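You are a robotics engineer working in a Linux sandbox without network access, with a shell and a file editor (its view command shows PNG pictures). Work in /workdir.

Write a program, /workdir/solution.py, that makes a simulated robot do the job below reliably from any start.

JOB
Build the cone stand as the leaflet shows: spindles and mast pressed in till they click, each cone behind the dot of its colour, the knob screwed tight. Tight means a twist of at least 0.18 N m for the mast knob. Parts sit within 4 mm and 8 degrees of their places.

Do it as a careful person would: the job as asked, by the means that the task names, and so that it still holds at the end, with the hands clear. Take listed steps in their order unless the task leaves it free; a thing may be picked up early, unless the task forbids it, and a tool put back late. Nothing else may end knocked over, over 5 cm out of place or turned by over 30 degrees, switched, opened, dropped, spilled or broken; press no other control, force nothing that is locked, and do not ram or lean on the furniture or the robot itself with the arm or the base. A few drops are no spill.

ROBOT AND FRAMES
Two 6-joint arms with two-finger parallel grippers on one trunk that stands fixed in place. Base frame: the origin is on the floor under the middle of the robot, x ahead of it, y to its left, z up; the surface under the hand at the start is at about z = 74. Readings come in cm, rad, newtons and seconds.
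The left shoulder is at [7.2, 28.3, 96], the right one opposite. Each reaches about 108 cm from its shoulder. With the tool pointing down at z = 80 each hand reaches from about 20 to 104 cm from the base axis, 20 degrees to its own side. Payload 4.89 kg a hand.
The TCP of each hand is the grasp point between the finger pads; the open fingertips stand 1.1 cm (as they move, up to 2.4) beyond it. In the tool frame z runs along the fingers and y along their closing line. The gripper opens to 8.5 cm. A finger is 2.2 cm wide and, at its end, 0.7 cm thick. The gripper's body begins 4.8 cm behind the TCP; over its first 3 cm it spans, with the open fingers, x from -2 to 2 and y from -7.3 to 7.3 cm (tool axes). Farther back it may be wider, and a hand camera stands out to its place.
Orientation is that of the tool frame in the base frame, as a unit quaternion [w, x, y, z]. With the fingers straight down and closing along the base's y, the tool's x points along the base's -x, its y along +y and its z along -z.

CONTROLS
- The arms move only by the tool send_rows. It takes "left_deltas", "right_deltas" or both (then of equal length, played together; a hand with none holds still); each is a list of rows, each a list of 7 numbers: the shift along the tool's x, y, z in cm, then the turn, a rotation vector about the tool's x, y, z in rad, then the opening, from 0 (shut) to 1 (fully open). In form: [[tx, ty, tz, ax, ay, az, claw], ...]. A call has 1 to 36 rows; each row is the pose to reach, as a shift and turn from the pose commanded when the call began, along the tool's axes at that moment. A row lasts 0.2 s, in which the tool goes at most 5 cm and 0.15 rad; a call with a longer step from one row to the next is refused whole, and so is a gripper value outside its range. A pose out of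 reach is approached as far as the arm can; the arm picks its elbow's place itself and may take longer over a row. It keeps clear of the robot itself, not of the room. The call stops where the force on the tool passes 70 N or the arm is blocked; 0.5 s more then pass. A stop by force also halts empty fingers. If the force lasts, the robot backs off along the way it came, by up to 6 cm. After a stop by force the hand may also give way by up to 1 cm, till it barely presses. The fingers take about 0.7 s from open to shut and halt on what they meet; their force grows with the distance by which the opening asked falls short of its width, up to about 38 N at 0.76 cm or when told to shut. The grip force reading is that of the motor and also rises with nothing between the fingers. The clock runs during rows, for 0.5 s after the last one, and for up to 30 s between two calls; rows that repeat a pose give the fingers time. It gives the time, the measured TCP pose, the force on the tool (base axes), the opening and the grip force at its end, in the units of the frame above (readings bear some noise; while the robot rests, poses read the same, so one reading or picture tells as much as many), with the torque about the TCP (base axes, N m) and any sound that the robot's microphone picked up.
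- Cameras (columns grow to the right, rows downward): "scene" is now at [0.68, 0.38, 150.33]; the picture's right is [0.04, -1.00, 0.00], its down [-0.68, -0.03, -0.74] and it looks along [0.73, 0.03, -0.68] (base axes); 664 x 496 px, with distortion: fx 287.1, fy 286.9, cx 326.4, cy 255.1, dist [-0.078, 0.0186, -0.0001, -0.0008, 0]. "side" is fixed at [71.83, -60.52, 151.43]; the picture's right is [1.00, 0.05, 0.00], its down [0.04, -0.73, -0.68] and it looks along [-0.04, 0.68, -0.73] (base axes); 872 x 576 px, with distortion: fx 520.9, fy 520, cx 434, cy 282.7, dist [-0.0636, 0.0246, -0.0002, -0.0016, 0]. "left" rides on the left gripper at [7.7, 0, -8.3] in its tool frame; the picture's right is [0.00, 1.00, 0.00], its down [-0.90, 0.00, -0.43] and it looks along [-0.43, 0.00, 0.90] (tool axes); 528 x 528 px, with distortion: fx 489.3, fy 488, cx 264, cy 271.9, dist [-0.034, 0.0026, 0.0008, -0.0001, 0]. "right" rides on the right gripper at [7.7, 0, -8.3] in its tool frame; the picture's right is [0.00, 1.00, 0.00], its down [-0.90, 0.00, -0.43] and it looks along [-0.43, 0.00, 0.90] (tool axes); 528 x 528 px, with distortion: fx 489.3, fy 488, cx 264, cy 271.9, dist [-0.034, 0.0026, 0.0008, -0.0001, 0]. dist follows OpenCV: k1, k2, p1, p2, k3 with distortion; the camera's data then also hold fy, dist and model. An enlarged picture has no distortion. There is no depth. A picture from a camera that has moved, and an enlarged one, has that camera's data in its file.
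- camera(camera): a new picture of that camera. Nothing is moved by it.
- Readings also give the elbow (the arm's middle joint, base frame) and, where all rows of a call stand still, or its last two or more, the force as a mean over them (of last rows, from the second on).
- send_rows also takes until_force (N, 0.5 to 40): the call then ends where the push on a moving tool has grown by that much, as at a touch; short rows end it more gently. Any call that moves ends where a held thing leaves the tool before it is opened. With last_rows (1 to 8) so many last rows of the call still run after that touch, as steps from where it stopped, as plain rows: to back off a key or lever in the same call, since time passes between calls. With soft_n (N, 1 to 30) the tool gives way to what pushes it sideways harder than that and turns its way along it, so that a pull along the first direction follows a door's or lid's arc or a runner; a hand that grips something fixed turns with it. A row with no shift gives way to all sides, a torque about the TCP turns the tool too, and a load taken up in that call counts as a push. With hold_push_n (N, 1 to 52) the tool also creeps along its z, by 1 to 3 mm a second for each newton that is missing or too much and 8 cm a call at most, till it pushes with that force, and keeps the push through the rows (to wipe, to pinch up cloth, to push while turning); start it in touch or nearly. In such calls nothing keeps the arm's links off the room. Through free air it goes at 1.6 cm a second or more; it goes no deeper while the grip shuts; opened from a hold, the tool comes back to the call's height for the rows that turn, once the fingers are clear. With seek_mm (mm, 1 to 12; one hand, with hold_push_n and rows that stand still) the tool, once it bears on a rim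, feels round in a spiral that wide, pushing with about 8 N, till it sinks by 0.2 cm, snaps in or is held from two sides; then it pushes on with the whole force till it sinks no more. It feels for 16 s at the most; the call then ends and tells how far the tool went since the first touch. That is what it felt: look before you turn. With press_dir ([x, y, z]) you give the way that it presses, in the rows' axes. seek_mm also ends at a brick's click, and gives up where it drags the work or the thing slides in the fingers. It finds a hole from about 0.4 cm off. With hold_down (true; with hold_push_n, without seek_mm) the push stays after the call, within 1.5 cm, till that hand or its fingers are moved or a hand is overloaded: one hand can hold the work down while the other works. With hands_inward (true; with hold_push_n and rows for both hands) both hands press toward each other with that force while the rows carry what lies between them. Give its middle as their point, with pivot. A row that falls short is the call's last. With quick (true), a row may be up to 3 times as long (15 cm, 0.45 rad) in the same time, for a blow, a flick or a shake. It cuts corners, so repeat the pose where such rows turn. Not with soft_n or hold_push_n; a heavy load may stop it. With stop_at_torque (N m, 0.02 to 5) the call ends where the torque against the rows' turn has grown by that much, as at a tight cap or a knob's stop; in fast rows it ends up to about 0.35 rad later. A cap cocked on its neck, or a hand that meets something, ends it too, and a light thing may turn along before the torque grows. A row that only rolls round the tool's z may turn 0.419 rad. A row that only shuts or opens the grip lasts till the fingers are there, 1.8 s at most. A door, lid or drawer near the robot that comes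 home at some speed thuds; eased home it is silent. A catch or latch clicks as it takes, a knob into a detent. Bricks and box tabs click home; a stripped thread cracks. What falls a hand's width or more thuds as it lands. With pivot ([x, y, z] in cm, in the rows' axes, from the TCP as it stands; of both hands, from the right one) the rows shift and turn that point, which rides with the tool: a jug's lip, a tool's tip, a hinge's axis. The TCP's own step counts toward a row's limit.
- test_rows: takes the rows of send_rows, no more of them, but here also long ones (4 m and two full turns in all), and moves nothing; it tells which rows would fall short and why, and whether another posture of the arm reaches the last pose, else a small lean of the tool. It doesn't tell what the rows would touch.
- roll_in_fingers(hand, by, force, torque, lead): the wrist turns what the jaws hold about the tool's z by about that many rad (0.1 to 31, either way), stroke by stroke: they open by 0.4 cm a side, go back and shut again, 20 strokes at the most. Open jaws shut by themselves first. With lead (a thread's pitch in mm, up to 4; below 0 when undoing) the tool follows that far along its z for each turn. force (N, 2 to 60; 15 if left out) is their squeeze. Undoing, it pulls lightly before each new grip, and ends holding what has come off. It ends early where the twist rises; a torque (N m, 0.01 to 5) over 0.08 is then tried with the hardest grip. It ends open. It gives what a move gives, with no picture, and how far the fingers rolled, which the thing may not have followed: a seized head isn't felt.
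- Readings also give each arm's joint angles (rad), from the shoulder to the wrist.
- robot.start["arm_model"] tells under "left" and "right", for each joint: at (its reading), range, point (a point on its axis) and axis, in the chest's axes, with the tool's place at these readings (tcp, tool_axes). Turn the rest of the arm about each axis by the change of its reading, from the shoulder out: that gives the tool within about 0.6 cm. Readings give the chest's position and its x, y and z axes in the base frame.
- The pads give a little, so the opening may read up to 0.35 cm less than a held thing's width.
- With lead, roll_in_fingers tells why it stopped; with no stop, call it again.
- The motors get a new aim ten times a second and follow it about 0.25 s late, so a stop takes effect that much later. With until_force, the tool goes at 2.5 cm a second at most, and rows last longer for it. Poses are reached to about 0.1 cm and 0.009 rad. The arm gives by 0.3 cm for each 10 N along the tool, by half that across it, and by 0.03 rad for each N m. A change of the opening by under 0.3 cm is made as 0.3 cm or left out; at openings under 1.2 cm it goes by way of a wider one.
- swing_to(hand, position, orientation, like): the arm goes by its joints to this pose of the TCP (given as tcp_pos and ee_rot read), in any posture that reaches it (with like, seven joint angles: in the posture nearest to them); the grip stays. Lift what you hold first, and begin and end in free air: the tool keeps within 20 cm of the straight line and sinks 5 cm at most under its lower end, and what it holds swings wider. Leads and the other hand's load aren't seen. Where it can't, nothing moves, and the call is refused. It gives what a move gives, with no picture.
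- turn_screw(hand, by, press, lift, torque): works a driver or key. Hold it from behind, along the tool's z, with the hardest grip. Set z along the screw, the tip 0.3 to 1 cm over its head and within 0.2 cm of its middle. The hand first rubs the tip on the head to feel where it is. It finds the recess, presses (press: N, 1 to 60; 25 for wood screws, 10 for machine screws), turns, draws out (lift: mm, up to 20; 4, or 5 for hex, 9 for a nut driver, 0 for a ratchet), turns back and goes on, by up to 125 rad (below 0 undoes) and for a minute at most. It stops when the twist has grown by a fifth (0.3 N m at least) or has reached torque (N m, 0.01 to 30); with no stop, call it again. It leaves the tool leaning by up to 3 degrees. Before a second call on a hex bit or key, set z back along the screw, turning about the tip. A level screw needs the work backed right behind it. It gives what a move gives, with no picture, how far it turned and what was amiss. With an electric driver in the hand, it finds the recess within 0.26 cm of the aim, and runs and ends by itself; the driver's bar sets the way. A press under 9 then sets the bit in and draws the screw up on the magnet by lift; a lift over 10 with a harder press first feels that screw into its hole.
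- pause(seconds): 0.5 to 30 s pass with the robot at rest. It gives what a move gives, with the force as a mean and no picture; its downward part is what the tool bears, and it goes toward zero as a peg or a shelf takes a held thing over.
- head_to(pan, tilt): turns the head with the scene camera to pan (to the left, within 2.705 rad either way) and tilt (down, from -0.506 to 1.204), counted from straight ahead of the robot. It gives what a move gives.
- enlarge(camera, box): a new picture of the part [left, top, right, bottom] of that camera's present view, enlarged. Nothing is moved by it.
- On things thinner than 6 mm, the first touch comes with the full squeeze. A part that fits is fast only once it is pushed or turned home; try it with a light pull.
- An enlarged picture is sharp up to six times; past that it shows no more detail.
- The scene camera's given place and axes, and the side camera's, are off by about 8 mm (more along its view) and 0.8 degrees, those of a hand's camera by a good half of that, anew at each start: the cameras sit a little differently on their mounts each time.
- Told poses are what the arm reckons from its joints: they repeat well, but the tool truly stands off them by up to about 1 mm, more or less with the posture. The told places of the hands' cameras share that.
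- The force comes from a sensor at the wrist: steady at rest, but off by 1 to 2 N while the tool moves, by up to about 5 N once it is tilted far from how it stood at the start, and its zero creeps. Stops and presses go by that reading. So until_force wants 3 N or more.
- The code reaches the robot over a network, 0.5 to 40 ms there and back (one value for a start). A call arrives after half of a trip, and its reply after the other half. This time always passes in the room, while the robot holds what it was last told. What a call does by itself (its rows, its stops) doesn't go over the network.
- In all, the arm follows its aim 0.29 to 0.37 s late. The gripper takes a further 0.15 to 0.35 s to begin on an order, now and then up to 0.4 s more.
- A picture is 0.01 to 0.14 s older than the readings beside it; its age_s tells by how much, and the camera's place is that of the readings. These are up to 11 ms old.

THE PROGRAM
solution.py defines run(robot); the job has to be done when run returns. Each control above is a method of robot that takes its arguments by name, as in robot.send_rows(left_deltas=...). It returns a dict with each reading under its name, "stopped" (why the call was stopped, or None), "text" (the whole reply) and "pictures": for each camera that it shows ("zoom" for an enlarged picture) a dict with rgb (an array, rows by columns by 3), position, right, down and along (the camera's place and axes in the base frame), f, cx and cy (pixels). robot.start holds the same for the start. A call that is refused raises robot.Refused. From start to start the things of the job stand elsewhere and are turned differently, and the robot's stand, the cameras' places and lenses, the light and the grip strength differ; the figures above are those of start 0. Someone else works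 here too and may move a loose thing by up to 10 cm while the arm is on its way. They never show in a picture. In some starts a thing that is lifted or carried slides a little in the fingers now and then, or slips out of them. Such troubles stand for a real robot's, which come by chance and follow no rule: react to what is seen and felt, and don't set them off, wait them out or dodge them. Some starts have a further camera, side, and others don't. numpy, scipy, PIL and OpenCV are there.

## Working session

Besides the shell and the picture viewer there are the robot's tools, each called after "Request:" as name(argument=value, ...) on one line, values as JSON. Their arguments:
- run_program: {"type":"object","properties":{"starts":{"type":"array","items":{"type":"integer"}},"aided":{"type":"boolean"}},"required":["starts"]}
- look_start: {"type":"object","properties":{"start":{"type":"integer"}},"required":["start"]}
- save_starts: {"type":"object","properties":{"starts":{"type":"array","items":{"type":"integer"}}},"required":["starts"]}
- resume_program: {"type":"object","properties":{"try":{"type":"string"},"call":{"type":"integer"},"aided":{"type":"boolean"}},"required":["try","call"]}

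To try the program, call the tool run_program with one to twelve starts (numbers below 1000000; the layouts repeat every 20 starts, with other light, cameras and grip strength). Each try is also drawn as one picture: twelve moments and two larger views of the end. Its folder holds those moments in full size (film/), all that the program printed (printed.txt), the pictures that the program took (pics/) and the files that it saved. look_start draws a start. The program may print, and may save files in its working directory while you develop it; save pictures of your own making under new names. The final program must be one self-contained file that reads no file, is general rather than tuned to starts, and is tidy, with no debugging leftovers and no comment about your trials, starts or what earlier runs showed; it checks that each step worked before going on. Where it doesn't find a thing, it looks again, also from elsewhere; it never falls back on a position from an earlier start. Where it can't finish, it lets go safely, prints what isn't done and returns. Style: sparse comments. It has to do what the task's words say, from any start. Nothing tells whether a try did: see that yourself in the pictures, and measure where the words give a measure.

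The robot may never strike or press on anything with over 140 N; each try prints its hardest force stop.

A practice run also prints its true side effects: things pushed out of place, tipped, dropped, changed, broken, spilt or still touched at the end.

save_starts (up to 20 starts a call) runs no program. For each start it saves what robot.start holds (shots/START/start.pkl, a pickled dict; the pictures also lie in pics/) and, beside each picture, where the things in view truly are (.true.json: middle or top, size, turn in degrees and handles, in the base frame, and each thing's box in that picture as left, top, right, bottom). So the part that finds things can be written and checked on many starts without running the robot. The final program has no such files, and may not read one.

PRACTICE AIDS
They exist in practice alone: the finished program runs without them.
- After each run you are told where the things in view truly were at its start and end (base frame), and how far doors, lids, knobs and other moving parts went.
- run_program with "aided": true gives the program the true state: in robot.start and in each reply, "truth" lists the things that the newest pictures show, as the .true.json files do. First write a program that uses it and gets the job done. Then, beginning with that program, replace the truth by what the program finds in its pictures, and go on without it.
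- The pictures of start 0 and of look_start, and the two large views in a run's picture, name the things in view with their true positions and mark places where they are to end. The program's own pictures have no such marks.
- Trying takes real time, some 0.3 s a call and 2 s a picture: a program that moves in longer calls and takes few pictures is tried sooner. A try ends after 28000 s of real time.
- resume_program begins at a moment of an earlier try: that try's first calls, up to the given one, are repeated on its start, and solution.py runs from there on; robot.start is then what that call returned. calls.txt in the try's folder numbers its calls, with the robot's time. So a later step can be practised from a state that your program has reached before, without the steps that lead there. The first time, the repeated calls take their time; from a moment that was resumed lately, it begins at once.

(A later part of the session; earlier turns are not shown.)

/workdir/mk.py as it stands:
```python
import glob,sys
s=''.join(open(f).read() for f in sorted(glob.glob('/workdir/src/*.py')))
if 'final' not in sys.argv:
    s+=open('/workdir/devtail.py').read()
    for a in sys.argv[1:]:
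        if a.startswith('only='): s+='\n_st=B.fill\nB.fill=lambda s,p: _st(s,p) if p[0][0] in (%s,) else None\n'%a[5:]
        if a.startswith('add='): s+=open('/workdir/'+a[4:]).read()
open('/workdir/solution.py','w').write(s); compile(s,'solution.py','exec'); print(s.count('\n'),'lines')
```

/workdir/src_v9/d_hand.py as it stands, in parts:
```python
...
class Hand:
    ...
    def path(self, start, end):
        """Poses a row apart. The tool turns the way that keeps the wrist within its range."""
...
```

Request:
run_program(starts=[100,101,102,103,104,105])

```text
start 100: the program ran to its end; ended at 1013 s after 489 calls; force stops 0; side effects: none; picture: runs/034_start100/film.png
truly, at the start (base frame, cm): cone stand base middle [78.7, 5.8, 76.8], turned -102.0 degrees; felt pad middle [70.6, 26.5, 76.8], turned -93.0 degrees; cone holder middle [63.3, 33.1, 75.5], turned 1.0 degrees; felt pad middle [79.1, 26.0, 76.8], turned -93.0 degrees; cone holder middle [79.6, 34.0, 77.2], turned -93.0 degrees; felt pad middle [87.6, 25.5, 76.8], turned -93.0 degrees; cone holder middle [92.4, 0.5, 75.5], turned 61.0 degrees; embroidery cone middle [77.5, -12.7, 79.0], turned -88.0 degrees; embroidery cone middle [86.3, -12.3, 79.0], turned -88.0 degrees; embroidery cone middle [68.7, -13.0, 79.0], turned -88.0 degrees; thread guide middle [78.1, -28.3, 75.9], turned 2.0 degrees; spindle middle [71.5, 40.3, 78.6], turned -93.0 degrees; spindle middle [80.0, 39.8, 78.6], turned -93.0 degrees; spindle middle [88.4, 39.3, 78.6], turned -93.0 degrees; square mast middle [87.8, -19.6, 83.8], turned -88.0 degrees; mast knob middle [68.9, -22.3, 75.6], turned -88.0 degrees
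truly, at the end (base frame, cm): cone stand base middle [78.7, 5.8, 76.8], turned -102.0 degrees; felt pad middle [77.4, 6.0, 75.9], turned -138.0 degrees; cone holder middle [75.9, -1.3, 77.7], turned -56.0 degrees; felt pad middle [78.9, 13.4, 75.9], turned -166.0 degrees; cone holder middle [77.4, 6.1, 77.7], turned -105.0 degrees; felt pad middle [75.8, -1.3, 75.9], turned 180.0 degrees; cone holder middle [78.9, 13.4, 77.7], turned 18.0 degrees; embroidery cone middle [78.9, 13.4, 80.4], turned -40.0 degrees; embroidery cone middle [77.4, 6.1, 80.4], turned -10.0 degrees; embroidery cone middle [75.9, -1.2, 80.4], turned -40.0 degrees; thread guide middle [80.1, 5.5, 91.7], turned -103.0 degrees; spindle middle [77.4, 6.1, 78.5], turned -119.0 degrees; spindle middle [78.9, 13.4, 78.5], turned 19.0 degrees; spindle middle [75.8, -1.3, 78.5], turned -95.0 degrees; square mast middle [82.5, 5.0, 84.7], turned -102.0 degrees; mast knob middle [82.5, 5.0, 93.6], turned 54.0 degrees

start 101: the program ran to its end; ended at 769 s after 416 calls; force stops 0; side effects: none; picture: runs/034_start101/film.png
truly, at the start (base frame, cm): cone stand base middle [68.8, -3.4, 76.8], turned -95.0 degrees; felt pad middle [60.5, 15.3, 76.8], turned -90.0 degrees; cone holder middle [57.6, -4.5, 75.5], turned -85.0 degrees; felt pad middle [69.0, 15.3, 76.8], turned -90.0 degrees; cone holder middle [69.1, 23.3, 77.2], turned -90.0 degrees; felt pad middle [77.5, 15.2, 76.8], turned -90.0 degrees; cone holder middle [81.0, 37.3, 75.5], turned 43.0 degrees; embroidery cone middle [70.0, -23.1, 79.0], turned -94.0 degrees; embroidery cone middle [80.4, -24.2, 79.0], turned -126.0 degrees; embroidery cone middle [59.7, -21.6, 79.0], turned -20.0 degrees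; thread guide middle [68.9, -38.7, 75.9], turned -4.0 degrees; spindle middle [60.6, 29.1, 78.6], turned -90.0 degrees; spindle middle [69.1, 29.1, 78.6], turned -90.0 degrees; spindle middle [77.6, 29.0, 78.6], turned -90.0 degrees; square mast middle [79.4, -31.0, 83.8], turned -94.0 degrees; mast knob middle [60.4, -31.7, 75.6], turned -94.0 degrees
truly, at the end (base frame, cm): cone stand base middle [68.8, -3.4, 76.8], turned -95.0 degrees; felt pad middle [67.4, -3.3, 75.9], turned -111.0 degrees; cone holder middle [68.1, 4.2, 77.7], turned -46.0 degrees; felt pad middle [68.1, 4.2, 75.9], turned -171.0 degrees; cone holder middle [67.4, -3.3, 77.7], turned -111.0 degrees; felt pad middle [66.7, -10.8, 75.9], turned -155.0 degrees; cone holder middle [66.6, -10.7, 77.7], turned -73.0 degrees; embroidery cone middle [68.1, 4.2, 80.4], turned -54.0 degrees; embroidery cone middle [67.4, -3.3, 80.4], turned 168.0 degrees; embroidery cone middle [66.7, -10.7, 80.4], turned 41.0 degrees; thread guide middle [70.2, -3.5, 91.7], turned -98.0 degrees; spindle middle [67.4, -3.3, 78.5], turned -110.0 degrees; spindle middle [68.1, 4.2, 78.5], turned -111.0 degrees; spindle middle [66.7, -10.8, 78.5], turned -126.0 degrees; square mast middle [72.5, -3.8, 84.6], turned -98.0 degrees; mast knob middle [72.5, -3.8, 93.6], turned 50.0 degrees

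start 102: the program ran to its end; ended at 691 s after 391 calls; force stops 0; side effects: none; picture: runs/034_start102/film.png
truly, at the start (base frame, cm): cone stand base middle [75.4, -8.7, 76.8], turned -77.0 degrees; felt pad middle [64.6, 11.7, 76.8], turned -87.0 degrees; cone holder middle [84.8, 22.6, 77.2], turned -82.0 degrees; felt pad middle [73.1, 12.2, 76.8], turned -87.0 degrees; cone holder middle [72.7, 20.1, 77.2], turned -87.0 degrees; felt pad middle [81.6, 12.6, 76.8], turned -87.0 degrees; cone holder middle [62.0, -1.3, 75.5], turned -158.0 degrees; embroidery cone middle [73.1, -28.8, 79.0], turned -90.0 degrees; embroidery cone middle [81.9, -28.7, 79.0], turned -90.0 degrees; embroidery cone middle [64.3, -28.8, 79.0], turned -90.0 degrees; thread guide middle [73.2, -44.5, 75.9], turned 0.0 degrees; spindle middle [63.9, 25.5, 78.6], turned -87.0 degrees; spindle middle [72.4, 25.9, 78.6], turned -87.0 degrees; spindle middle [80.9, 26.4, 78.6], turned -87.0 degrees; square mast middle [83.1, -36.0, 83.8], turned -90.0 degrees; mast knob middle [64.1, -38.1, 75.6], turned -90.0 degrees
truly, at the end (base frame, cm): cone stand base middle [75.4, -8.7, 76.8], turned -77.0 degrees; felt pad middle [74.0, -9.0, 75.9], turned -91.0 degrees; cone holder middle [75.8, -16.3, 77.7], turned -129.0 degrees; felt pad middle [72.4, -1.7, 75.9], turned -105.0 degrees; cone holder middle [74.1, -9.0, 77.7], turned -103.0 degrees; felt pad middle [75.8, -16.4, 75.9], turned -151.0 degrees; cone holder middle [72.4, -1.7, 77.7], turned -176.0 degrees; embroidery cone middle [72.5, -1.8, 80.4], turned -32.0 degrees; embroidery cone middle [74.0, -9.0, 80.4], turned -77.0 degrees; embroidery cone middle [75.8, -16.4, 80.4], turned -137.0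 degrees; thread guide middle [76.8, -8.4, 91.7], turned -78.0 degrees; spindle middle [74.1, -9.0, 78.5], turned -119.0 degrees; spindle middle [72.4, -1.7, 78.5], turned -77.0 degrees; spindle middle [75.7, -16.3, 78.5], turned -119.0 degrees; square mast middle [79.1, -7.9, 84.7], turned -77.0 degrees; mast knob middle [79.1, -7.9, 93.6], turned 56.0 degrees

start 103: the program ran to its end; ended at 662 s after 373 calls; force stops 0; side effects: none; picture: runs/034_start103/film.png
truly, at the start (base frame, cm): cone stand base middle [72.6, -4.9, 76.8], turned -82.0 degrees; felt pad middle [66.2, 17.4, 76.8], turned -91.0 degrees; cone holder middle [58.9, 17.5, 75.5], turned -139.0 degrees; felt pad middle [74.7, 17.3, 76.8], turned -91.0 degrees; cone holder middle [74.8, 25.3, 77.2], turned -91.0 degrees; felt pad middle [83.2, 17.2, 76.8], turned -91.0 degrees; cone holder middle [91.5, 23.9, 75.5], turned 63.0 degrees; embroidery cone middle [74.0, -23.2, 79.0], turned -90.0 degrees; embroidery cone middle [82.8, -23.2, 79.0], turned -90.0 degrees; embroidery cone middle [65.2, -23.2, 79.0], turned -90.0 degrees; thread guide middle [74.0, -38.9, 75.9], turned 0.0 degrees; spindle middle [66.3, 31.2, 78.6], turned -91.0 degrees; spindle middle [74.8, 31.1, 78.6], turned -91.0 degrees; spindle middle [83.3, 31.0, 78.6], turned -91.0 degrees; square mast middle [84.0, -30.5, 83.8], turned -90.0 degrees; mast knob middle [65.0, -32.5, 75.6], turned -90.0 degrees
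truly, at the end (base frame, cm): cone stand base middle [72.6, -4.9, 76.8], turned -82.0 degrees; felt pad middle [71.3, -5.1, 75.9], turned -97.0 degrees; cone holder middle [70.2, 2.3, 77.7], turned 168.0 degrees; felt pad middle [70.3, 2.4, 75.9], turned -128.0 degrees; cone holder middle [71.3, -5.1, 77.7], turned -113.0 degrees; felt pad middle [72.3, -12.6, 75.9], turned -143.0 degrees; cone holder middle [72.2, -12.5, 77.7], turned 27.0 degrees; embroidery cone middle [70.3, 2.4, 80.4], turned -37.0 degrees; embroidery cone middle [71.3, -5.0, 80.4], turned 7.0 degrees; embroidery cone middle [72.3, -12.6, 80.4], turned -143.0 degrees; thread guide middle [74.0, -4.7, 91.7], turned -84.0 degrees; spindle middle [70.3, 2.4, 78.5], turned -113.0 degrees; spindle middle [71.2, -5.1, 78.5], turned -113.0 degrees; spindle middle [72.2, -12.5, 78.5], turned -128.0 degrees; square mast middle [76.4, -4.4, 84.7], turned -82.0 degrees; mast knob middle [76.4, -4.4, 93.6], turned 54.0 degrees

start 104: the program ran to its end; ended at 917 s after 471 calls; force stops 0; side effects: none; picture: runs/034_start104/film.png
truly, at the start (base frame, cm): cone stand base middle [70.8, -2.0, 76.8], turned -79.0 degrees; felt pad middle [65.5, 16.5, 76.8], turned -90.0 degrees; cone holder middle [57.2, 12.5, 75.5], turned 90.0 degrees; felt pad middle [74.0, 16.5, 76.8], turned -90.0 degrees; cone holder middle [74.0, 24.5, 77.2], turned -90.0 degrees; felt pad middle [82.5, 16.5, 76.8], turned -90.0 degrees; cone holder middle [89.4, 31.8, 75.5], turned -70.0 degrees; embroidery cone middle [70.3, -21.1, 79.0], turned -87.0 degrees; embroidery cone middle [79.0, -20.6, 79.0], turned -87.0 degrees; embroidery cone middle [61.5, -21.6, 79.0], turned -87.0 degrees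; thread guide middle [71.1, -36.8, 75.9], turned 3.0 degrees; spindle middle [65.5, 30.3, 78.6], turned -90.0 degrees; spindle middle [74.0, 30.3, 78.6], turned -90.0 degrees; spindle middle [82.5, 30.3, 78.6], turned -90.0 degrees; square mast middle [80.6, -27.8, 83.8], turned -87.0 degrees; mast knob middle [61.8, -30.9, 75.6], turned -87.0 degrees
truly, at the end (base frame, cm): cone stand base middle [70.8, -2.0, 76.8], turned -79.0 degrees; felt pad middle [68.0, 5.1, 75.9], turned -123.0 degrees; cone holder middle [68.1, 5.1, 77.7], turned 55.0 degrees; felt pad middle [69.5, -2.3, 75.9], turned -94.0 degrees; cone holder middle [69.5, -2.3, 77.7], turned -115.0 degrees; felt pad middle [70.9, -9.7, 75.9], turned -139.0 degrees; cone holder middle [70.8, -9.6, 77.7], turned -104.0 degrees; embroidery cone middle [68.2, 5.2, 80.4], turned -31.0 degrees; embroidery cone middle [69.5, -2.2, 80.4], turned 14.0 degrees; embroidery cone middle [70.9, -9.6, 80.4], turned -16.0 degrees; thread guide middle [72.2, -1.7, 91.7], turned -80.0 degrees; spindle middle [68.1, 5.1, 78.5], turned -64.0 degrees; spindle middle [69.5, -2.3, 78.5], turned -110.0 degrees; spindle middle [70.8, -9.6, 78.5], turned -34.0 degrees; square mast middle [74.6, -1.3, 84.7], turned -79.0 degrees; mast knob middle [74.6, -1.3, 93.6], turned 77.0 degrees

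start 105: the program ran to its end; ended at 694 s after 372 calls; force stops 0; side effects: none; picture: runs/034_start105/film.png
truly, at the start (base frame, cm): cone stand base middle [77.4, -13.8, 76.8], turned -102.0 degrees; felt pad middle [69.5, 6.9, 76.8], turned -95.0 degrees; cone holder middle [88.8, -7.4, 75.5], turned -178.0 degrees; felt pad middle [78.0, 6.2, 76.8], turned -95.0 degrees; cone holder middle [78.7, 14.2, 77.2], turned -95.0 degrees; felt pad middle [86.5, 5.5, 76.8], turned -95.0 degrees; cone holder middle [97.0, 13.2, 75.5], turned 165.0 degrees; embroidery cone middle [80.2, -33.2, 79.0], turned -88.0 degrees; embroidery cone middle [89.0, -33.0, 79.0], turned -88.0 degrees; embroidery cone middle [71.4, -33.5, 79.0], turned -88.0 degrees; thread guide middle [80.6, -48.9, 75.9], turned 2.0 degrees; spindle middle [70.7, 20.7, 78.6], turned -95.0 degrees; spindle middle [79.2, 19.9, 78.6], turned -95.0 degrees; spindle middle [87.6, 19.2, 78.6], turned -95.0 degrees; square mast middle [90.4, -40.2, 83.8], turned -88.0 degrees; mast knob middle [71.5, -42.8, 75.6], turned -88.0 degrees
truly, at the end (base frame, cm): cone stand base middle [77.4, -13.8, 76.8], turned -102.0 degrees; felt pad middle [76.1, -13.6, 75.9], turned -168.0 degrees; cone holder middle [77.6, -6.2, 77.7], turned -130.0 degrees; felt pad middle [77.6, -6.2, 75.9], turned -151.0 degrees; cone holder middle [76.1, -13.6, 77.7], turned -106.0 degrees; felt pad middle [74.5, -20.9, 75.9], turned -68.0 degrees; cone holder middle [74.6, -20.8, 77.7], turned 108.0 degrees; embroidery cone middle [77.7, -6.2, 80.4], turned -55.0 degrees; embroidery cone middle [76.1, -13.5, 80.4], turned -11.0 degrees; embroidery cone middle [74.6, -20.8, 80.4], turned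 -26.0 degrees; thread guide middle [78.8, -14.0, 91.7], turned -104.0 degrees; spindle middle [76.1, -13.5, 78.5], turned -122.0 degrees; spindle middle [77.6, -6.2, 78.5], turned -121.0 degrees; spindle middle [74.5, -20.9, 78.5], turned -137.0 degrees; square mast middle [81.1, -14.6, 84.7], turned -103.0 degrees; mast knob middle [81.1, -14.6, 93.6], turned 72.0 degrees
```

```bash
cd /workdir; cmp solution.py final_v9.py && echo same; ls runs/034_start100 runs/034_start100/film; cat runs/034_start10*/printed.txt; head -c 1500 runs/034_start100/calls.txt; echo ...; tail -30 runs/034_start100/calls.txt | cut -c1-260
```

```text
same
runs/034_start100:
calls.txt
film
film.png
pics
printed.txt
solution.py

runs/034_start100/film:
00_0s.png
01_24s.png
02_59s.png
03_102s.png
04_149s.png
05_230s.png
06_325s.png
07_402s.png
08_516s.png
09_640s.png
10_833s.png
11_1013s.png
1 1.3 s send_rows
2 2.8 s send_rows
3 5.6 s send_rows
4 7.8 s send_rows
5 7.8 s camera
6 10.1 s send_rows
7 10.1 s camera
8 13.2 s send_rows
9 16.3 s send_rows
10 16.3 s camera
11 18.6 s send_rows
12 18.6 s camera
13 21.4 s send_rows
14 21.4 s camera
15 23.7 s send_rows
16 23.7 s camera
17 26.8 s send_rows
18 26.8 s camera
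19 30.1 s send_rows
20 30.1 s camera
21 33.6 s send_rows
22 33.6 s camera
23 37.0 s send_rows
24 37.0 s camera
25 40.5 s send_rows
26 40.5 s camera
27 43.6 s send_rows
28 47.5 s send_rows
29 51.8 s send_rows
30 51.8 s camera
31 55.0 s send_rows
32 55.0 s camera
33 58.5 s send_rows
34 58.5 s camera
35 62.0 s send_rows
36 62.0 s camera
37 65.5 s send_rows
38 65.5 s camera
39 86.3 s send_rows
40 91.1 s send_rows
41 94.8 s send_rows
42 94.8 s camera
43 97.4 s send_rows
44 97.4 s camera
45 98.7 s send_rows
46 101.6 s send_rows
47 102.9 s send_rows
48 104.8 s send_rows
49 107.2 s send_rows
50 108.4 s send_rows
51 108.4 s camera
52 110.1 s send_rows
53 111.7 s send_rows
54 113.6 s send_rows
55 113.6 s camera
56 116.5 s send_rows
57 116.5 s camera
58 139.5 s send_rows
59 141.0 s send_rows
60 141.0 s camera
61 145.2 s send_rows
62 145.2 s camera
63 146.5 s send_rows
64 148.8 s send_rows
65 150.3 s send_rows
66 151.7 s send_rows
67 152.9 s send_rows
68 152.9 s camera
69 154.7 s send_rows
70 156.3 s send_rows
71 157.6 s send_rows
72 161.4 s send_rows
73 161.4 s camera
74 164.3 s send_rows
75 164.3 s camera
76 197.2 s send_rows
77 197.2 s camera
78 200.1 s send_rows
79...
460 970.9 s send_rows
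461 972.1 s send_rows
462 973.4 s send_rows
463 974.6 s send_rows
464 975.9 s send_rows
465 977.1 s send_rows
466 978.4 s send_rows
467 979.6 s send_rows
468 980.9 s send_rows
469 982.1 s send_rows
470 983.4 s send_rows
471 984.6 s send_rows
472 985.9 s send_rows
473 987.1 s send_rows
474 988.4 s send_rows
475 989.6 s send_rows
476 990.9 s send_rows
477 992.1 s send_rows
478 993.4 s send_rows
479 994.6 s send_rows
480 995.5 s send_rows
481 998.9 s send_rows
482 1000.6 s send_rows
483 1001.8 s send_rows
484 1003.1 s send_rows
485 1004.3 s send_rows
486 1005.6 s send_rows
487 1007.0 s send_rows
488 1007.0 s camera
489 1012.7 s send_rows
```

View /workdir/runs/034_start100/film.png

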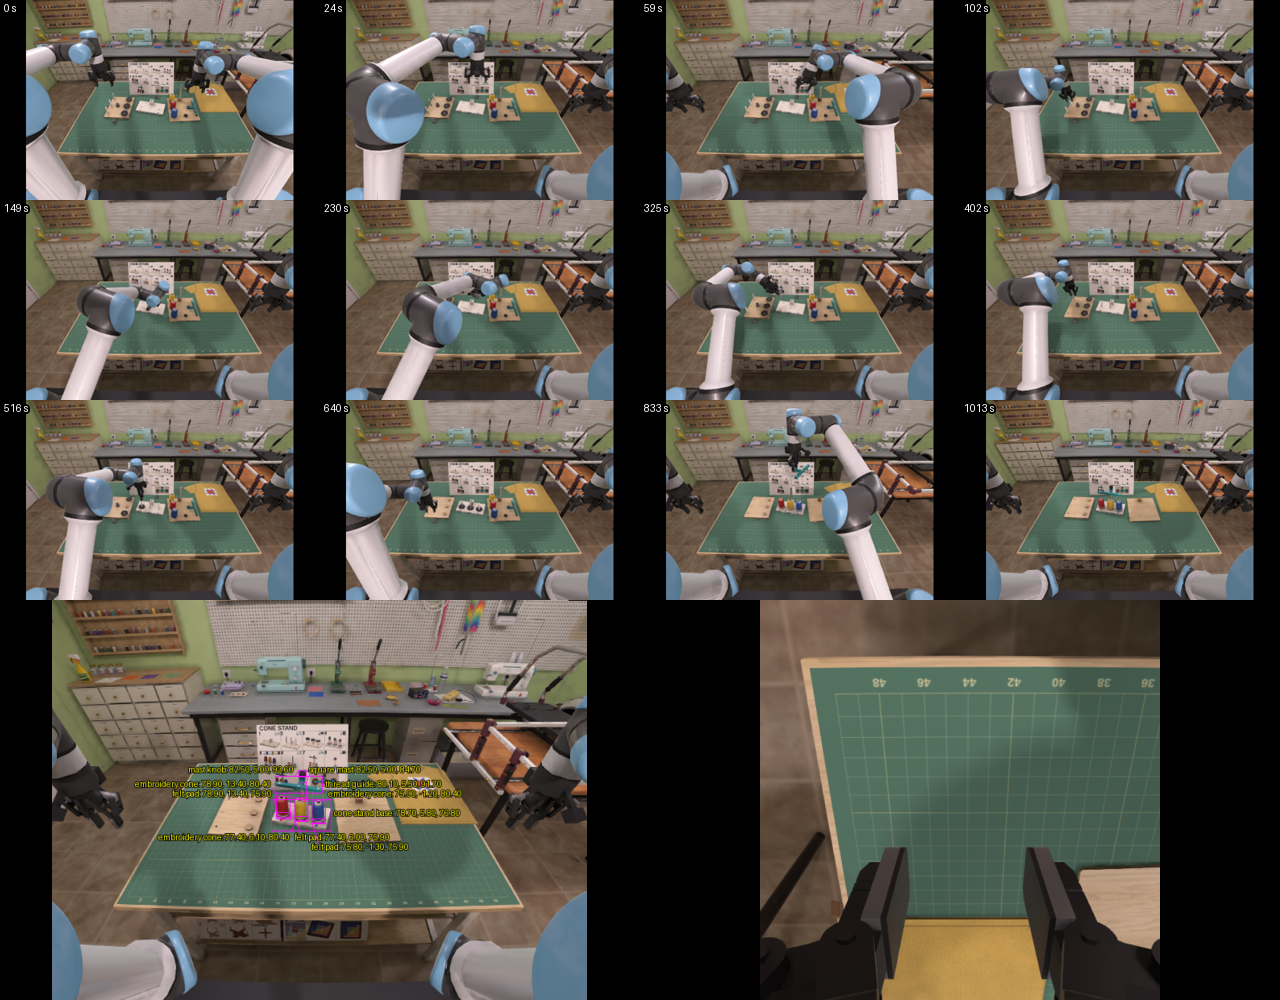

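```bash
cd /workdir && cat > t_fin.py <<'EOF'
import sys,glob,os,cv2,numpy as np
def pics(run): return sorted((f for f in glob.glob(f'runs/{run}/pics/*.png') if not os.path.basename(f).startswith('000')),key=lambda f:int(os.path.basename(f).split('_')[0]))
def cams(run): return [l.split()[:2] for l in open(f'runs/{run}/calls.txt') if 'camera' in l]
def lab(im,t): cv2.putText(im,t,(3,14),0,.45,(0,0,0),3); cv2.putText(im,t,(3,14),0,.45,(0,255,255),1); return im
def sheet(ims,c,path):
    while len(ims)%c: ims.append(ims[0]*0)
    cv2.imwrite(path,np.vstack([np.hstack(ims[i:i+c]) for i in range(0,len(ims),c)]))
if sys.argv[1]=='end':
    ims=[]
    for run in sys.argv[2:]:
        P=pics(run); ims+=[lab(cv2.resize(cv2.imread(P[k]),(380,380),interpolation=cv2.INTER_AREA),run[4:]) for k in (-2,-1)]
    sheet(ims,4,'v/a.png')
else:
    run,a,b,size,c=sys.argv[1],*map(int,sys.argv[2:6]); P,C=pics(run),cams(run)
    sheet([lab(cv2.resize(cv2.imread(p),(size,size),interpolation=cv2.INTER_AREA),' '.join(k)) for p,k in zip(P,C) if a<=int(k[0])<=b],c,'v/b.png')
EOF
python3 t_fin.py end 034_start100 034_start101 034_start102 034_start103 034_start104 034_start105; python3 t_fin.py 034_start100 42 175 220 8
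```

```text
(no output)
```

View /workdir/v/a.png

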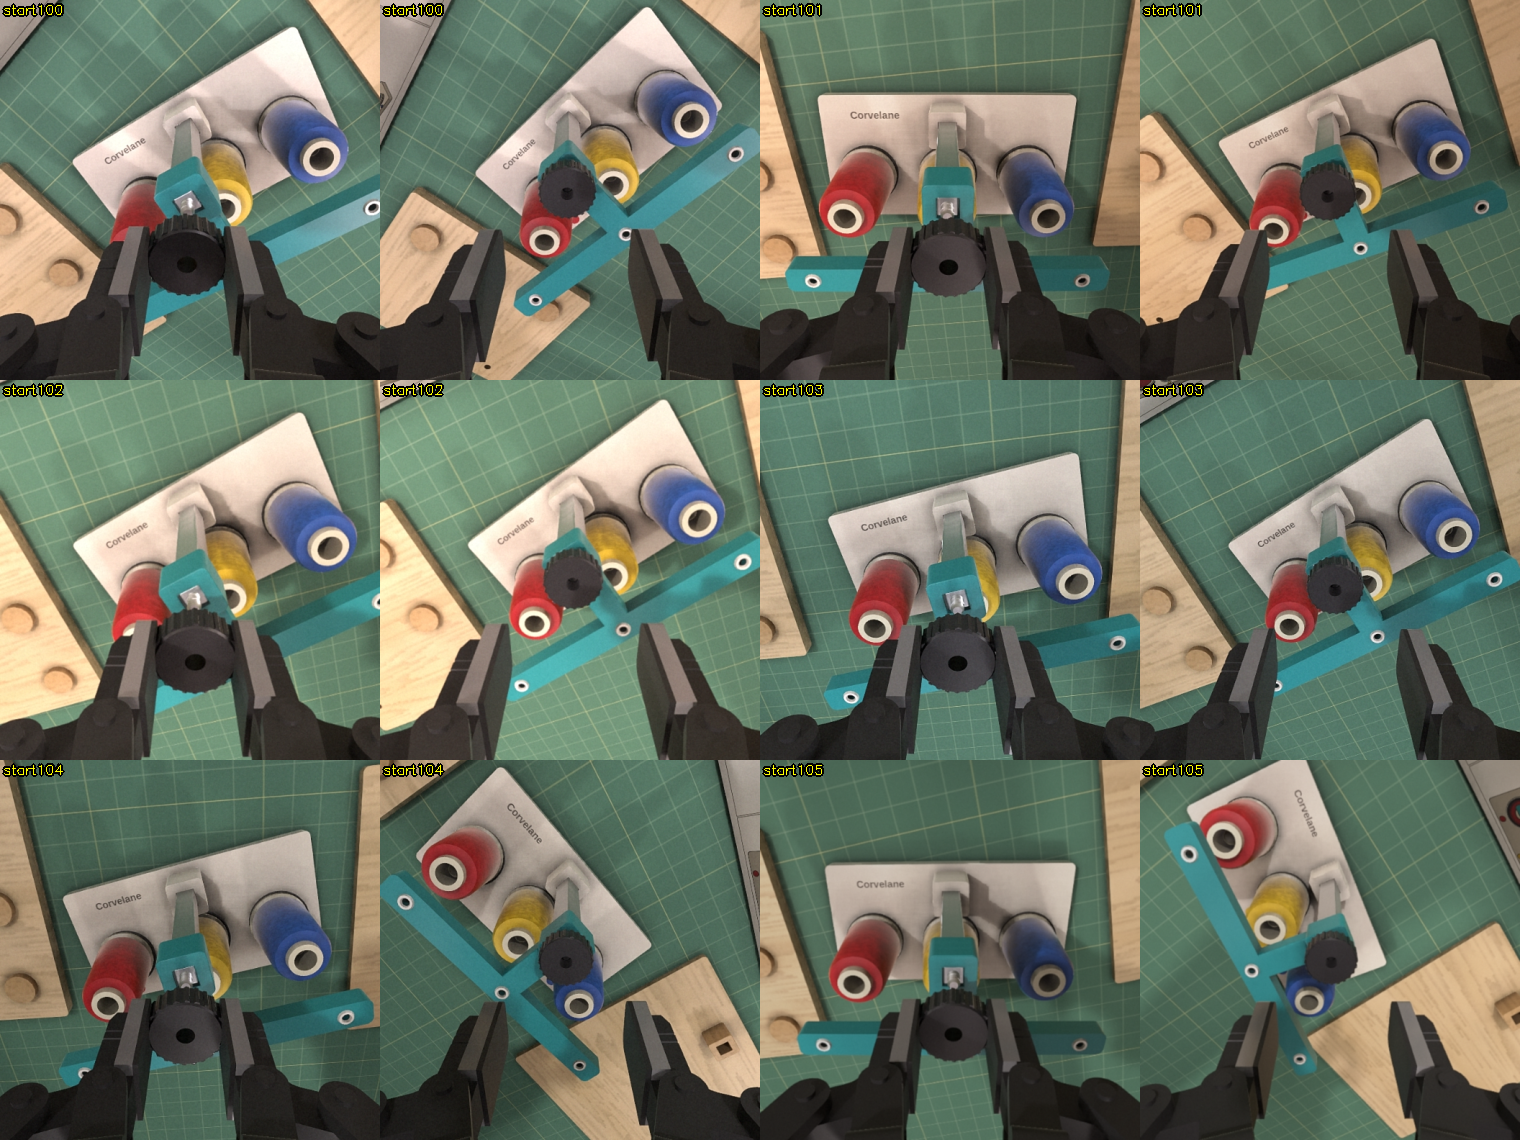

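View /workdir/v/b.png

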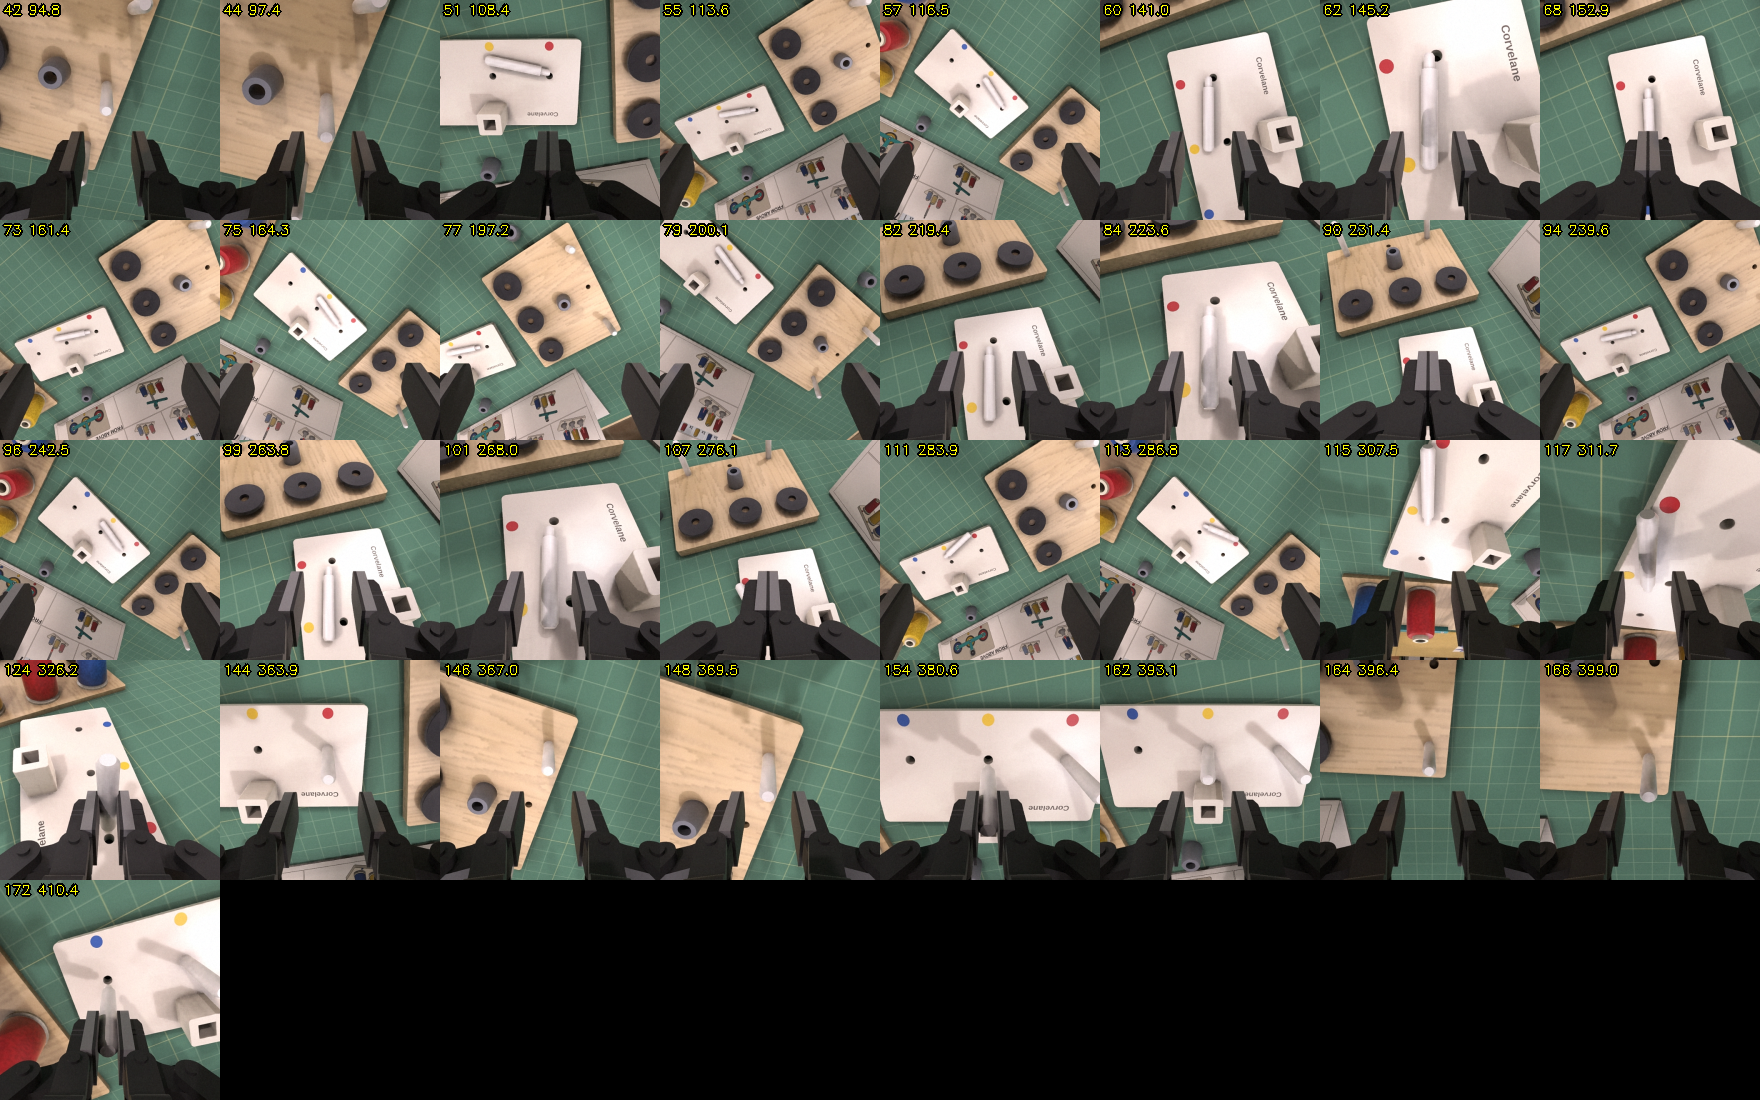

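```bash
cd /workdir && python3 t_fin.py 034_start104 42 470 150 12; cp v/b.png v/a.png; python3 t_fin.py 034_start100 175 490 150 12
```

```text
(no output)
```

View /workdir/v/a.png

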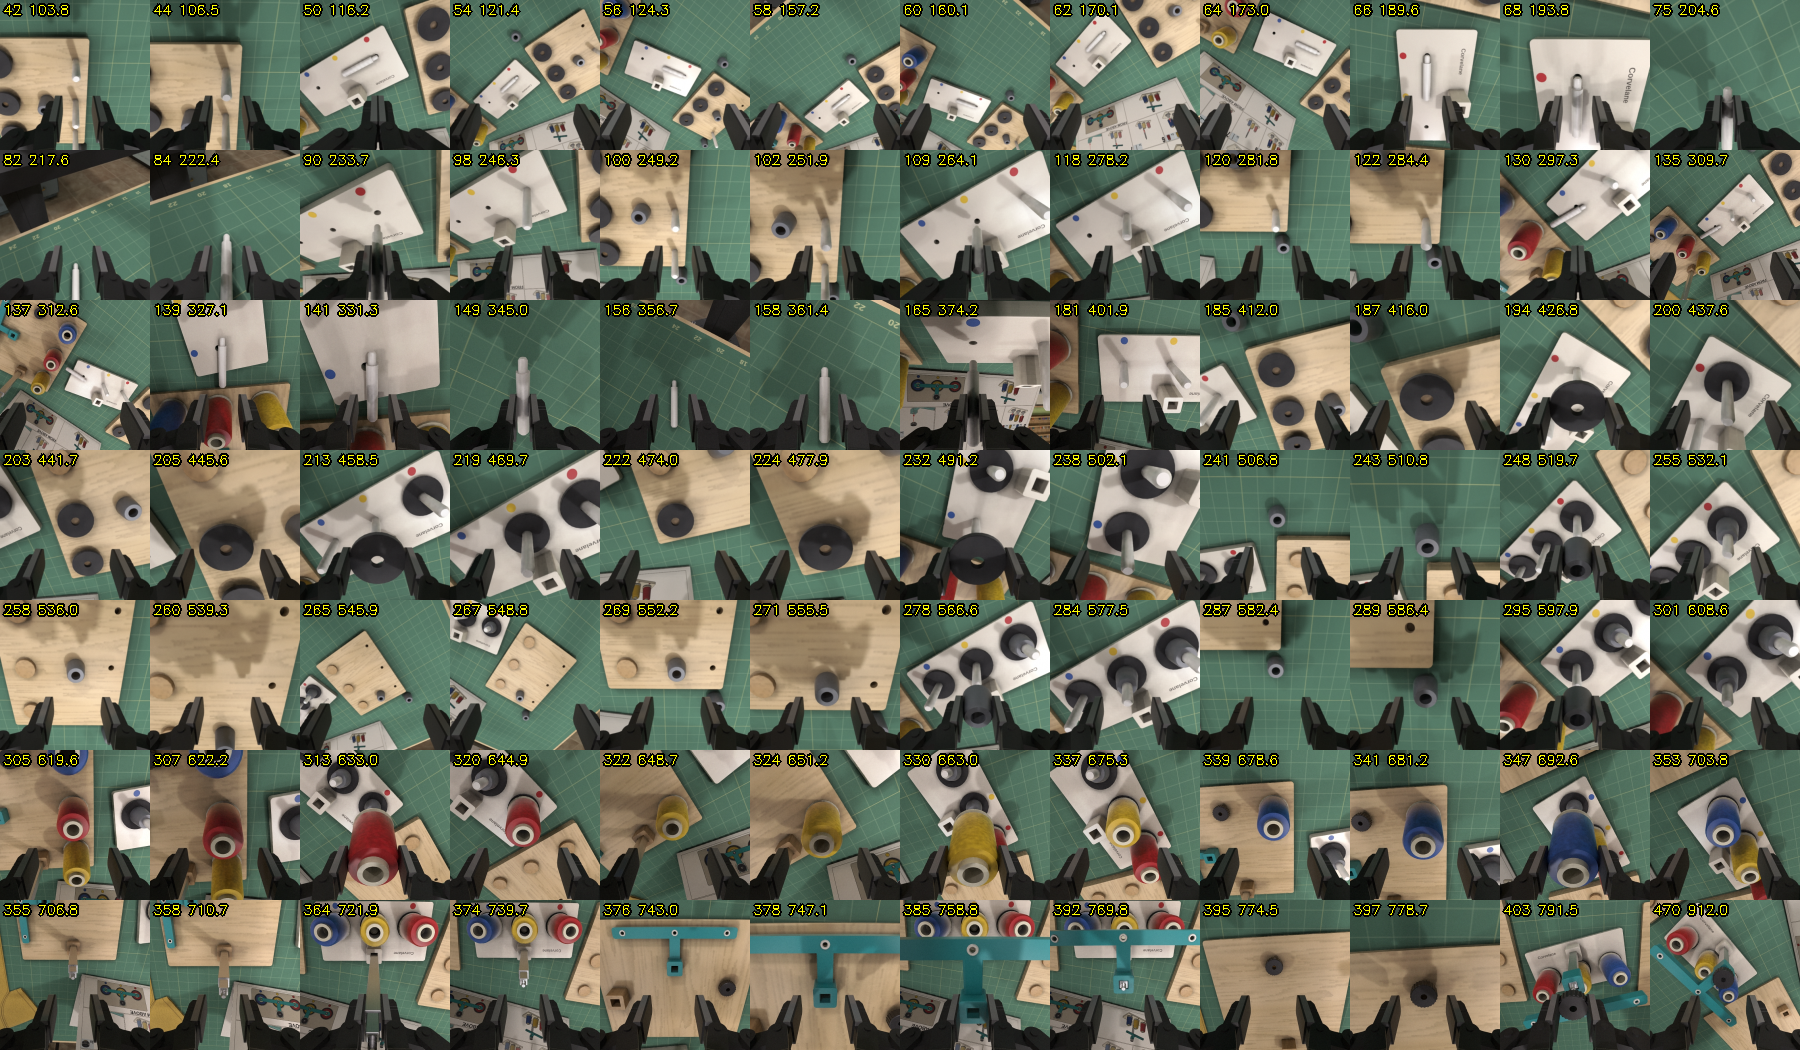

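```bash
cd /workdir && python3 mk.py only=SPINDLE
```

```text
1896 lines
```

Request:
run_program(starts=[100,104], aided=true)

```text
start 100: the program ran to its end; ended at 228 s after 108 calls; force stops 0; side effects: none; picture: runs/035_start100/film.png
truly, at the start (base frame, cm): cone stand base middle [78.7, 5.8, 76.8], turned -102.0 degrees; felt pad middle [70.6, 26.5, 76.8], turned -93.0 degrees; cone holder middle [63.3, 33.1, 75.5], turned 1.0 degrees; felt pad middle [79.1, 26.0, 76.8], turned -93.0 degrees; cone holder middle [79.6, 34.0, 77.2], turned -93.0 degrees; felt pad middle [87.6, 25.5, 76.8], turned -93.0 degrees; cone holder middle [92.4, 0.5, 75.5], turned 61.0 degrees; embroidery cone middle [77.5, -12.7, 79.0], turned -88.0 degrees; embroidery cone middle [86.3, -12.3, 79.0], turned -88.0 degrees; embroidery cone middle [68.7, -13.0, 79.0], turned -88.0 degrees; thread guide middle [78.1, -28.3, 75.9], turned 2.0 degrees; spindle middle [71.5, 40.3, 78.6], turned -93.0 degrees; spindle middle [80.0, 39.8, 78.6], turned -93.0 degrees; spindle middle [88.4, 39.3, 78.6], turned -93.0 degrees; square mast middle [87.8, -19.6, 83.8], turned -88.0 degrees; mast knob middle [68.9, -22.3, 75.6], turned -88.0 degrees
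truly, at the end (base frame, cm): cone stand base middle [78.7, 5.8, 76.8], turned -102.0 degrees; felt pad middle [70.6, 26.6, 76.8], turned -93.0 degrees; cone holder middle [63.3, 33.1, 75.5], turned 1.0 degrees; felt pad middle [79.1, 26.0, 76.8], turned -93.0 degrees; cone holder middle [79.6, 34.0, 77.2], turned -93.0 degrees; felt pad middle [87.6, 25.5, 76.8], turned -93.0 degrees; cone holder middle [92.4, 0.5, 75.5], turned 61.0 degrees; embroidery cone middle [77.5, -12.7, 79.0], turned -88.0 degrees; embroidery cone middle [86.3, -12.3, 79.0], turned -88.0 degrees; embroidery cone middle [68.7, -13.0, 79.0], turned -88.0 degrees; thread guide middle [78.1, -28.3, 75.9], turned 2.0 degrees; spindle middle [77.4, 6.1, 78.5], turned -113.0 degrees; spindle middle [78.9, 13.4, 78.5], turned -121.0 degrees; spindle middle [75.8, -1.3, 78.5], turned -120.0 degrees; square mast middle [87.8, -19.6, 83.8], turned -88.0 degrees; mast knob middle [68.9, -22.3, 75.6], turned -88.0 degrees

start 104: the program ran to its end; ended at 184 s after 98 calls; force stops 0; side effects: none; picture: runs/035_start104/film.png
truly, at the start (base frame, cm): cone stand base middle [70.8, -2.0, 76.8], turned -79.0 degrees; felt pad middle [65.5, 16.5, 76.8], turned -90.0 degrees; cone holder middle [57.2, 12.5, 75.5], turned 90.0 degrees; felt pad middle [74.0, 16.5, 76.8], turned -90.0 degrees; cone holder middle [74.0, 24.5, 77.2], turned -90.0 degrees; felt pad middle [82.5, 16.5, 76.8], turned -90.0 degrees; cone holder middle [89.4, 31.8, 75.5], turned -70.0 degrees; embroidery cone middle [70.3, -21.1, 79.0], turned -87.0 degrees; embroidery cone middle [79.0, -20.6, 79.0], turned -87.0 degrees; embroidery cone middle [61.5, -21.6, 79.0], turned -87.0 degrees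; thread guide middle [71.1, -36.8, 75.9], turned 3.0 degrees; spindle middle [65.5, 30.3, 78.6], turned -90.0 degrees; spindle middle [74.0, 30.3, 78.6], turned -90.0 degrees; spindle middle [82.5, 30.3, 78.6], turned -90.0 degrees; square mast middle [80.6, -27.8, 83.8], turned -87.0 degrees; mast knob middle [61.8, -30.9, 75.6], turned -87.0 degrees
truly, at the end (base frame, cm): cone stand base middle [70.8, -2.0, 76.8], turned -79.0 degrees; felt pad middle [65.5, 16.5, 76.8], turned -90.0 degrees; cone holder middle [57.2, 12.5, 75.5], turned 90.0 degrees; felt pad middle [74.0, 16.5, 76.8], turned -90.0 degrees; cone holder middle [74.0, 24.5, 77.2], turned -90.0 degrees; felt pad middle [82.5, 16.5, 76.8], turned -90.0 degrees; cone holder middle [89.4, 31.8, 75.5], turned -70.0 degrees; embroidery cone middle [70.3, -21.1, 79.0], turned -87.0 degrees; embroidery cone middle [79.0, -20.6, 79.0], turned -87.0 degrees; embroidery cone middle [61.5, -21.6, 79.0], turned -87.0 degrees; thread guide middle [71.1, -36.8, 75.9], turned 3.0 degrees; spindle middle [68.1, 5.1, 78.5], turned -109.0 degrees; spindle middle [69.4, -2.3, 78.5], turned -109.0 degrees; spindle middle [70.8, -9.6, 78.5], turned -124.0 degrees; square mast middle [80.6, -27.8, 83.8], turned -87.0 degrees; mast knob middle [61.8, -30.9, 75.6], turned -87.0 degrees
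```

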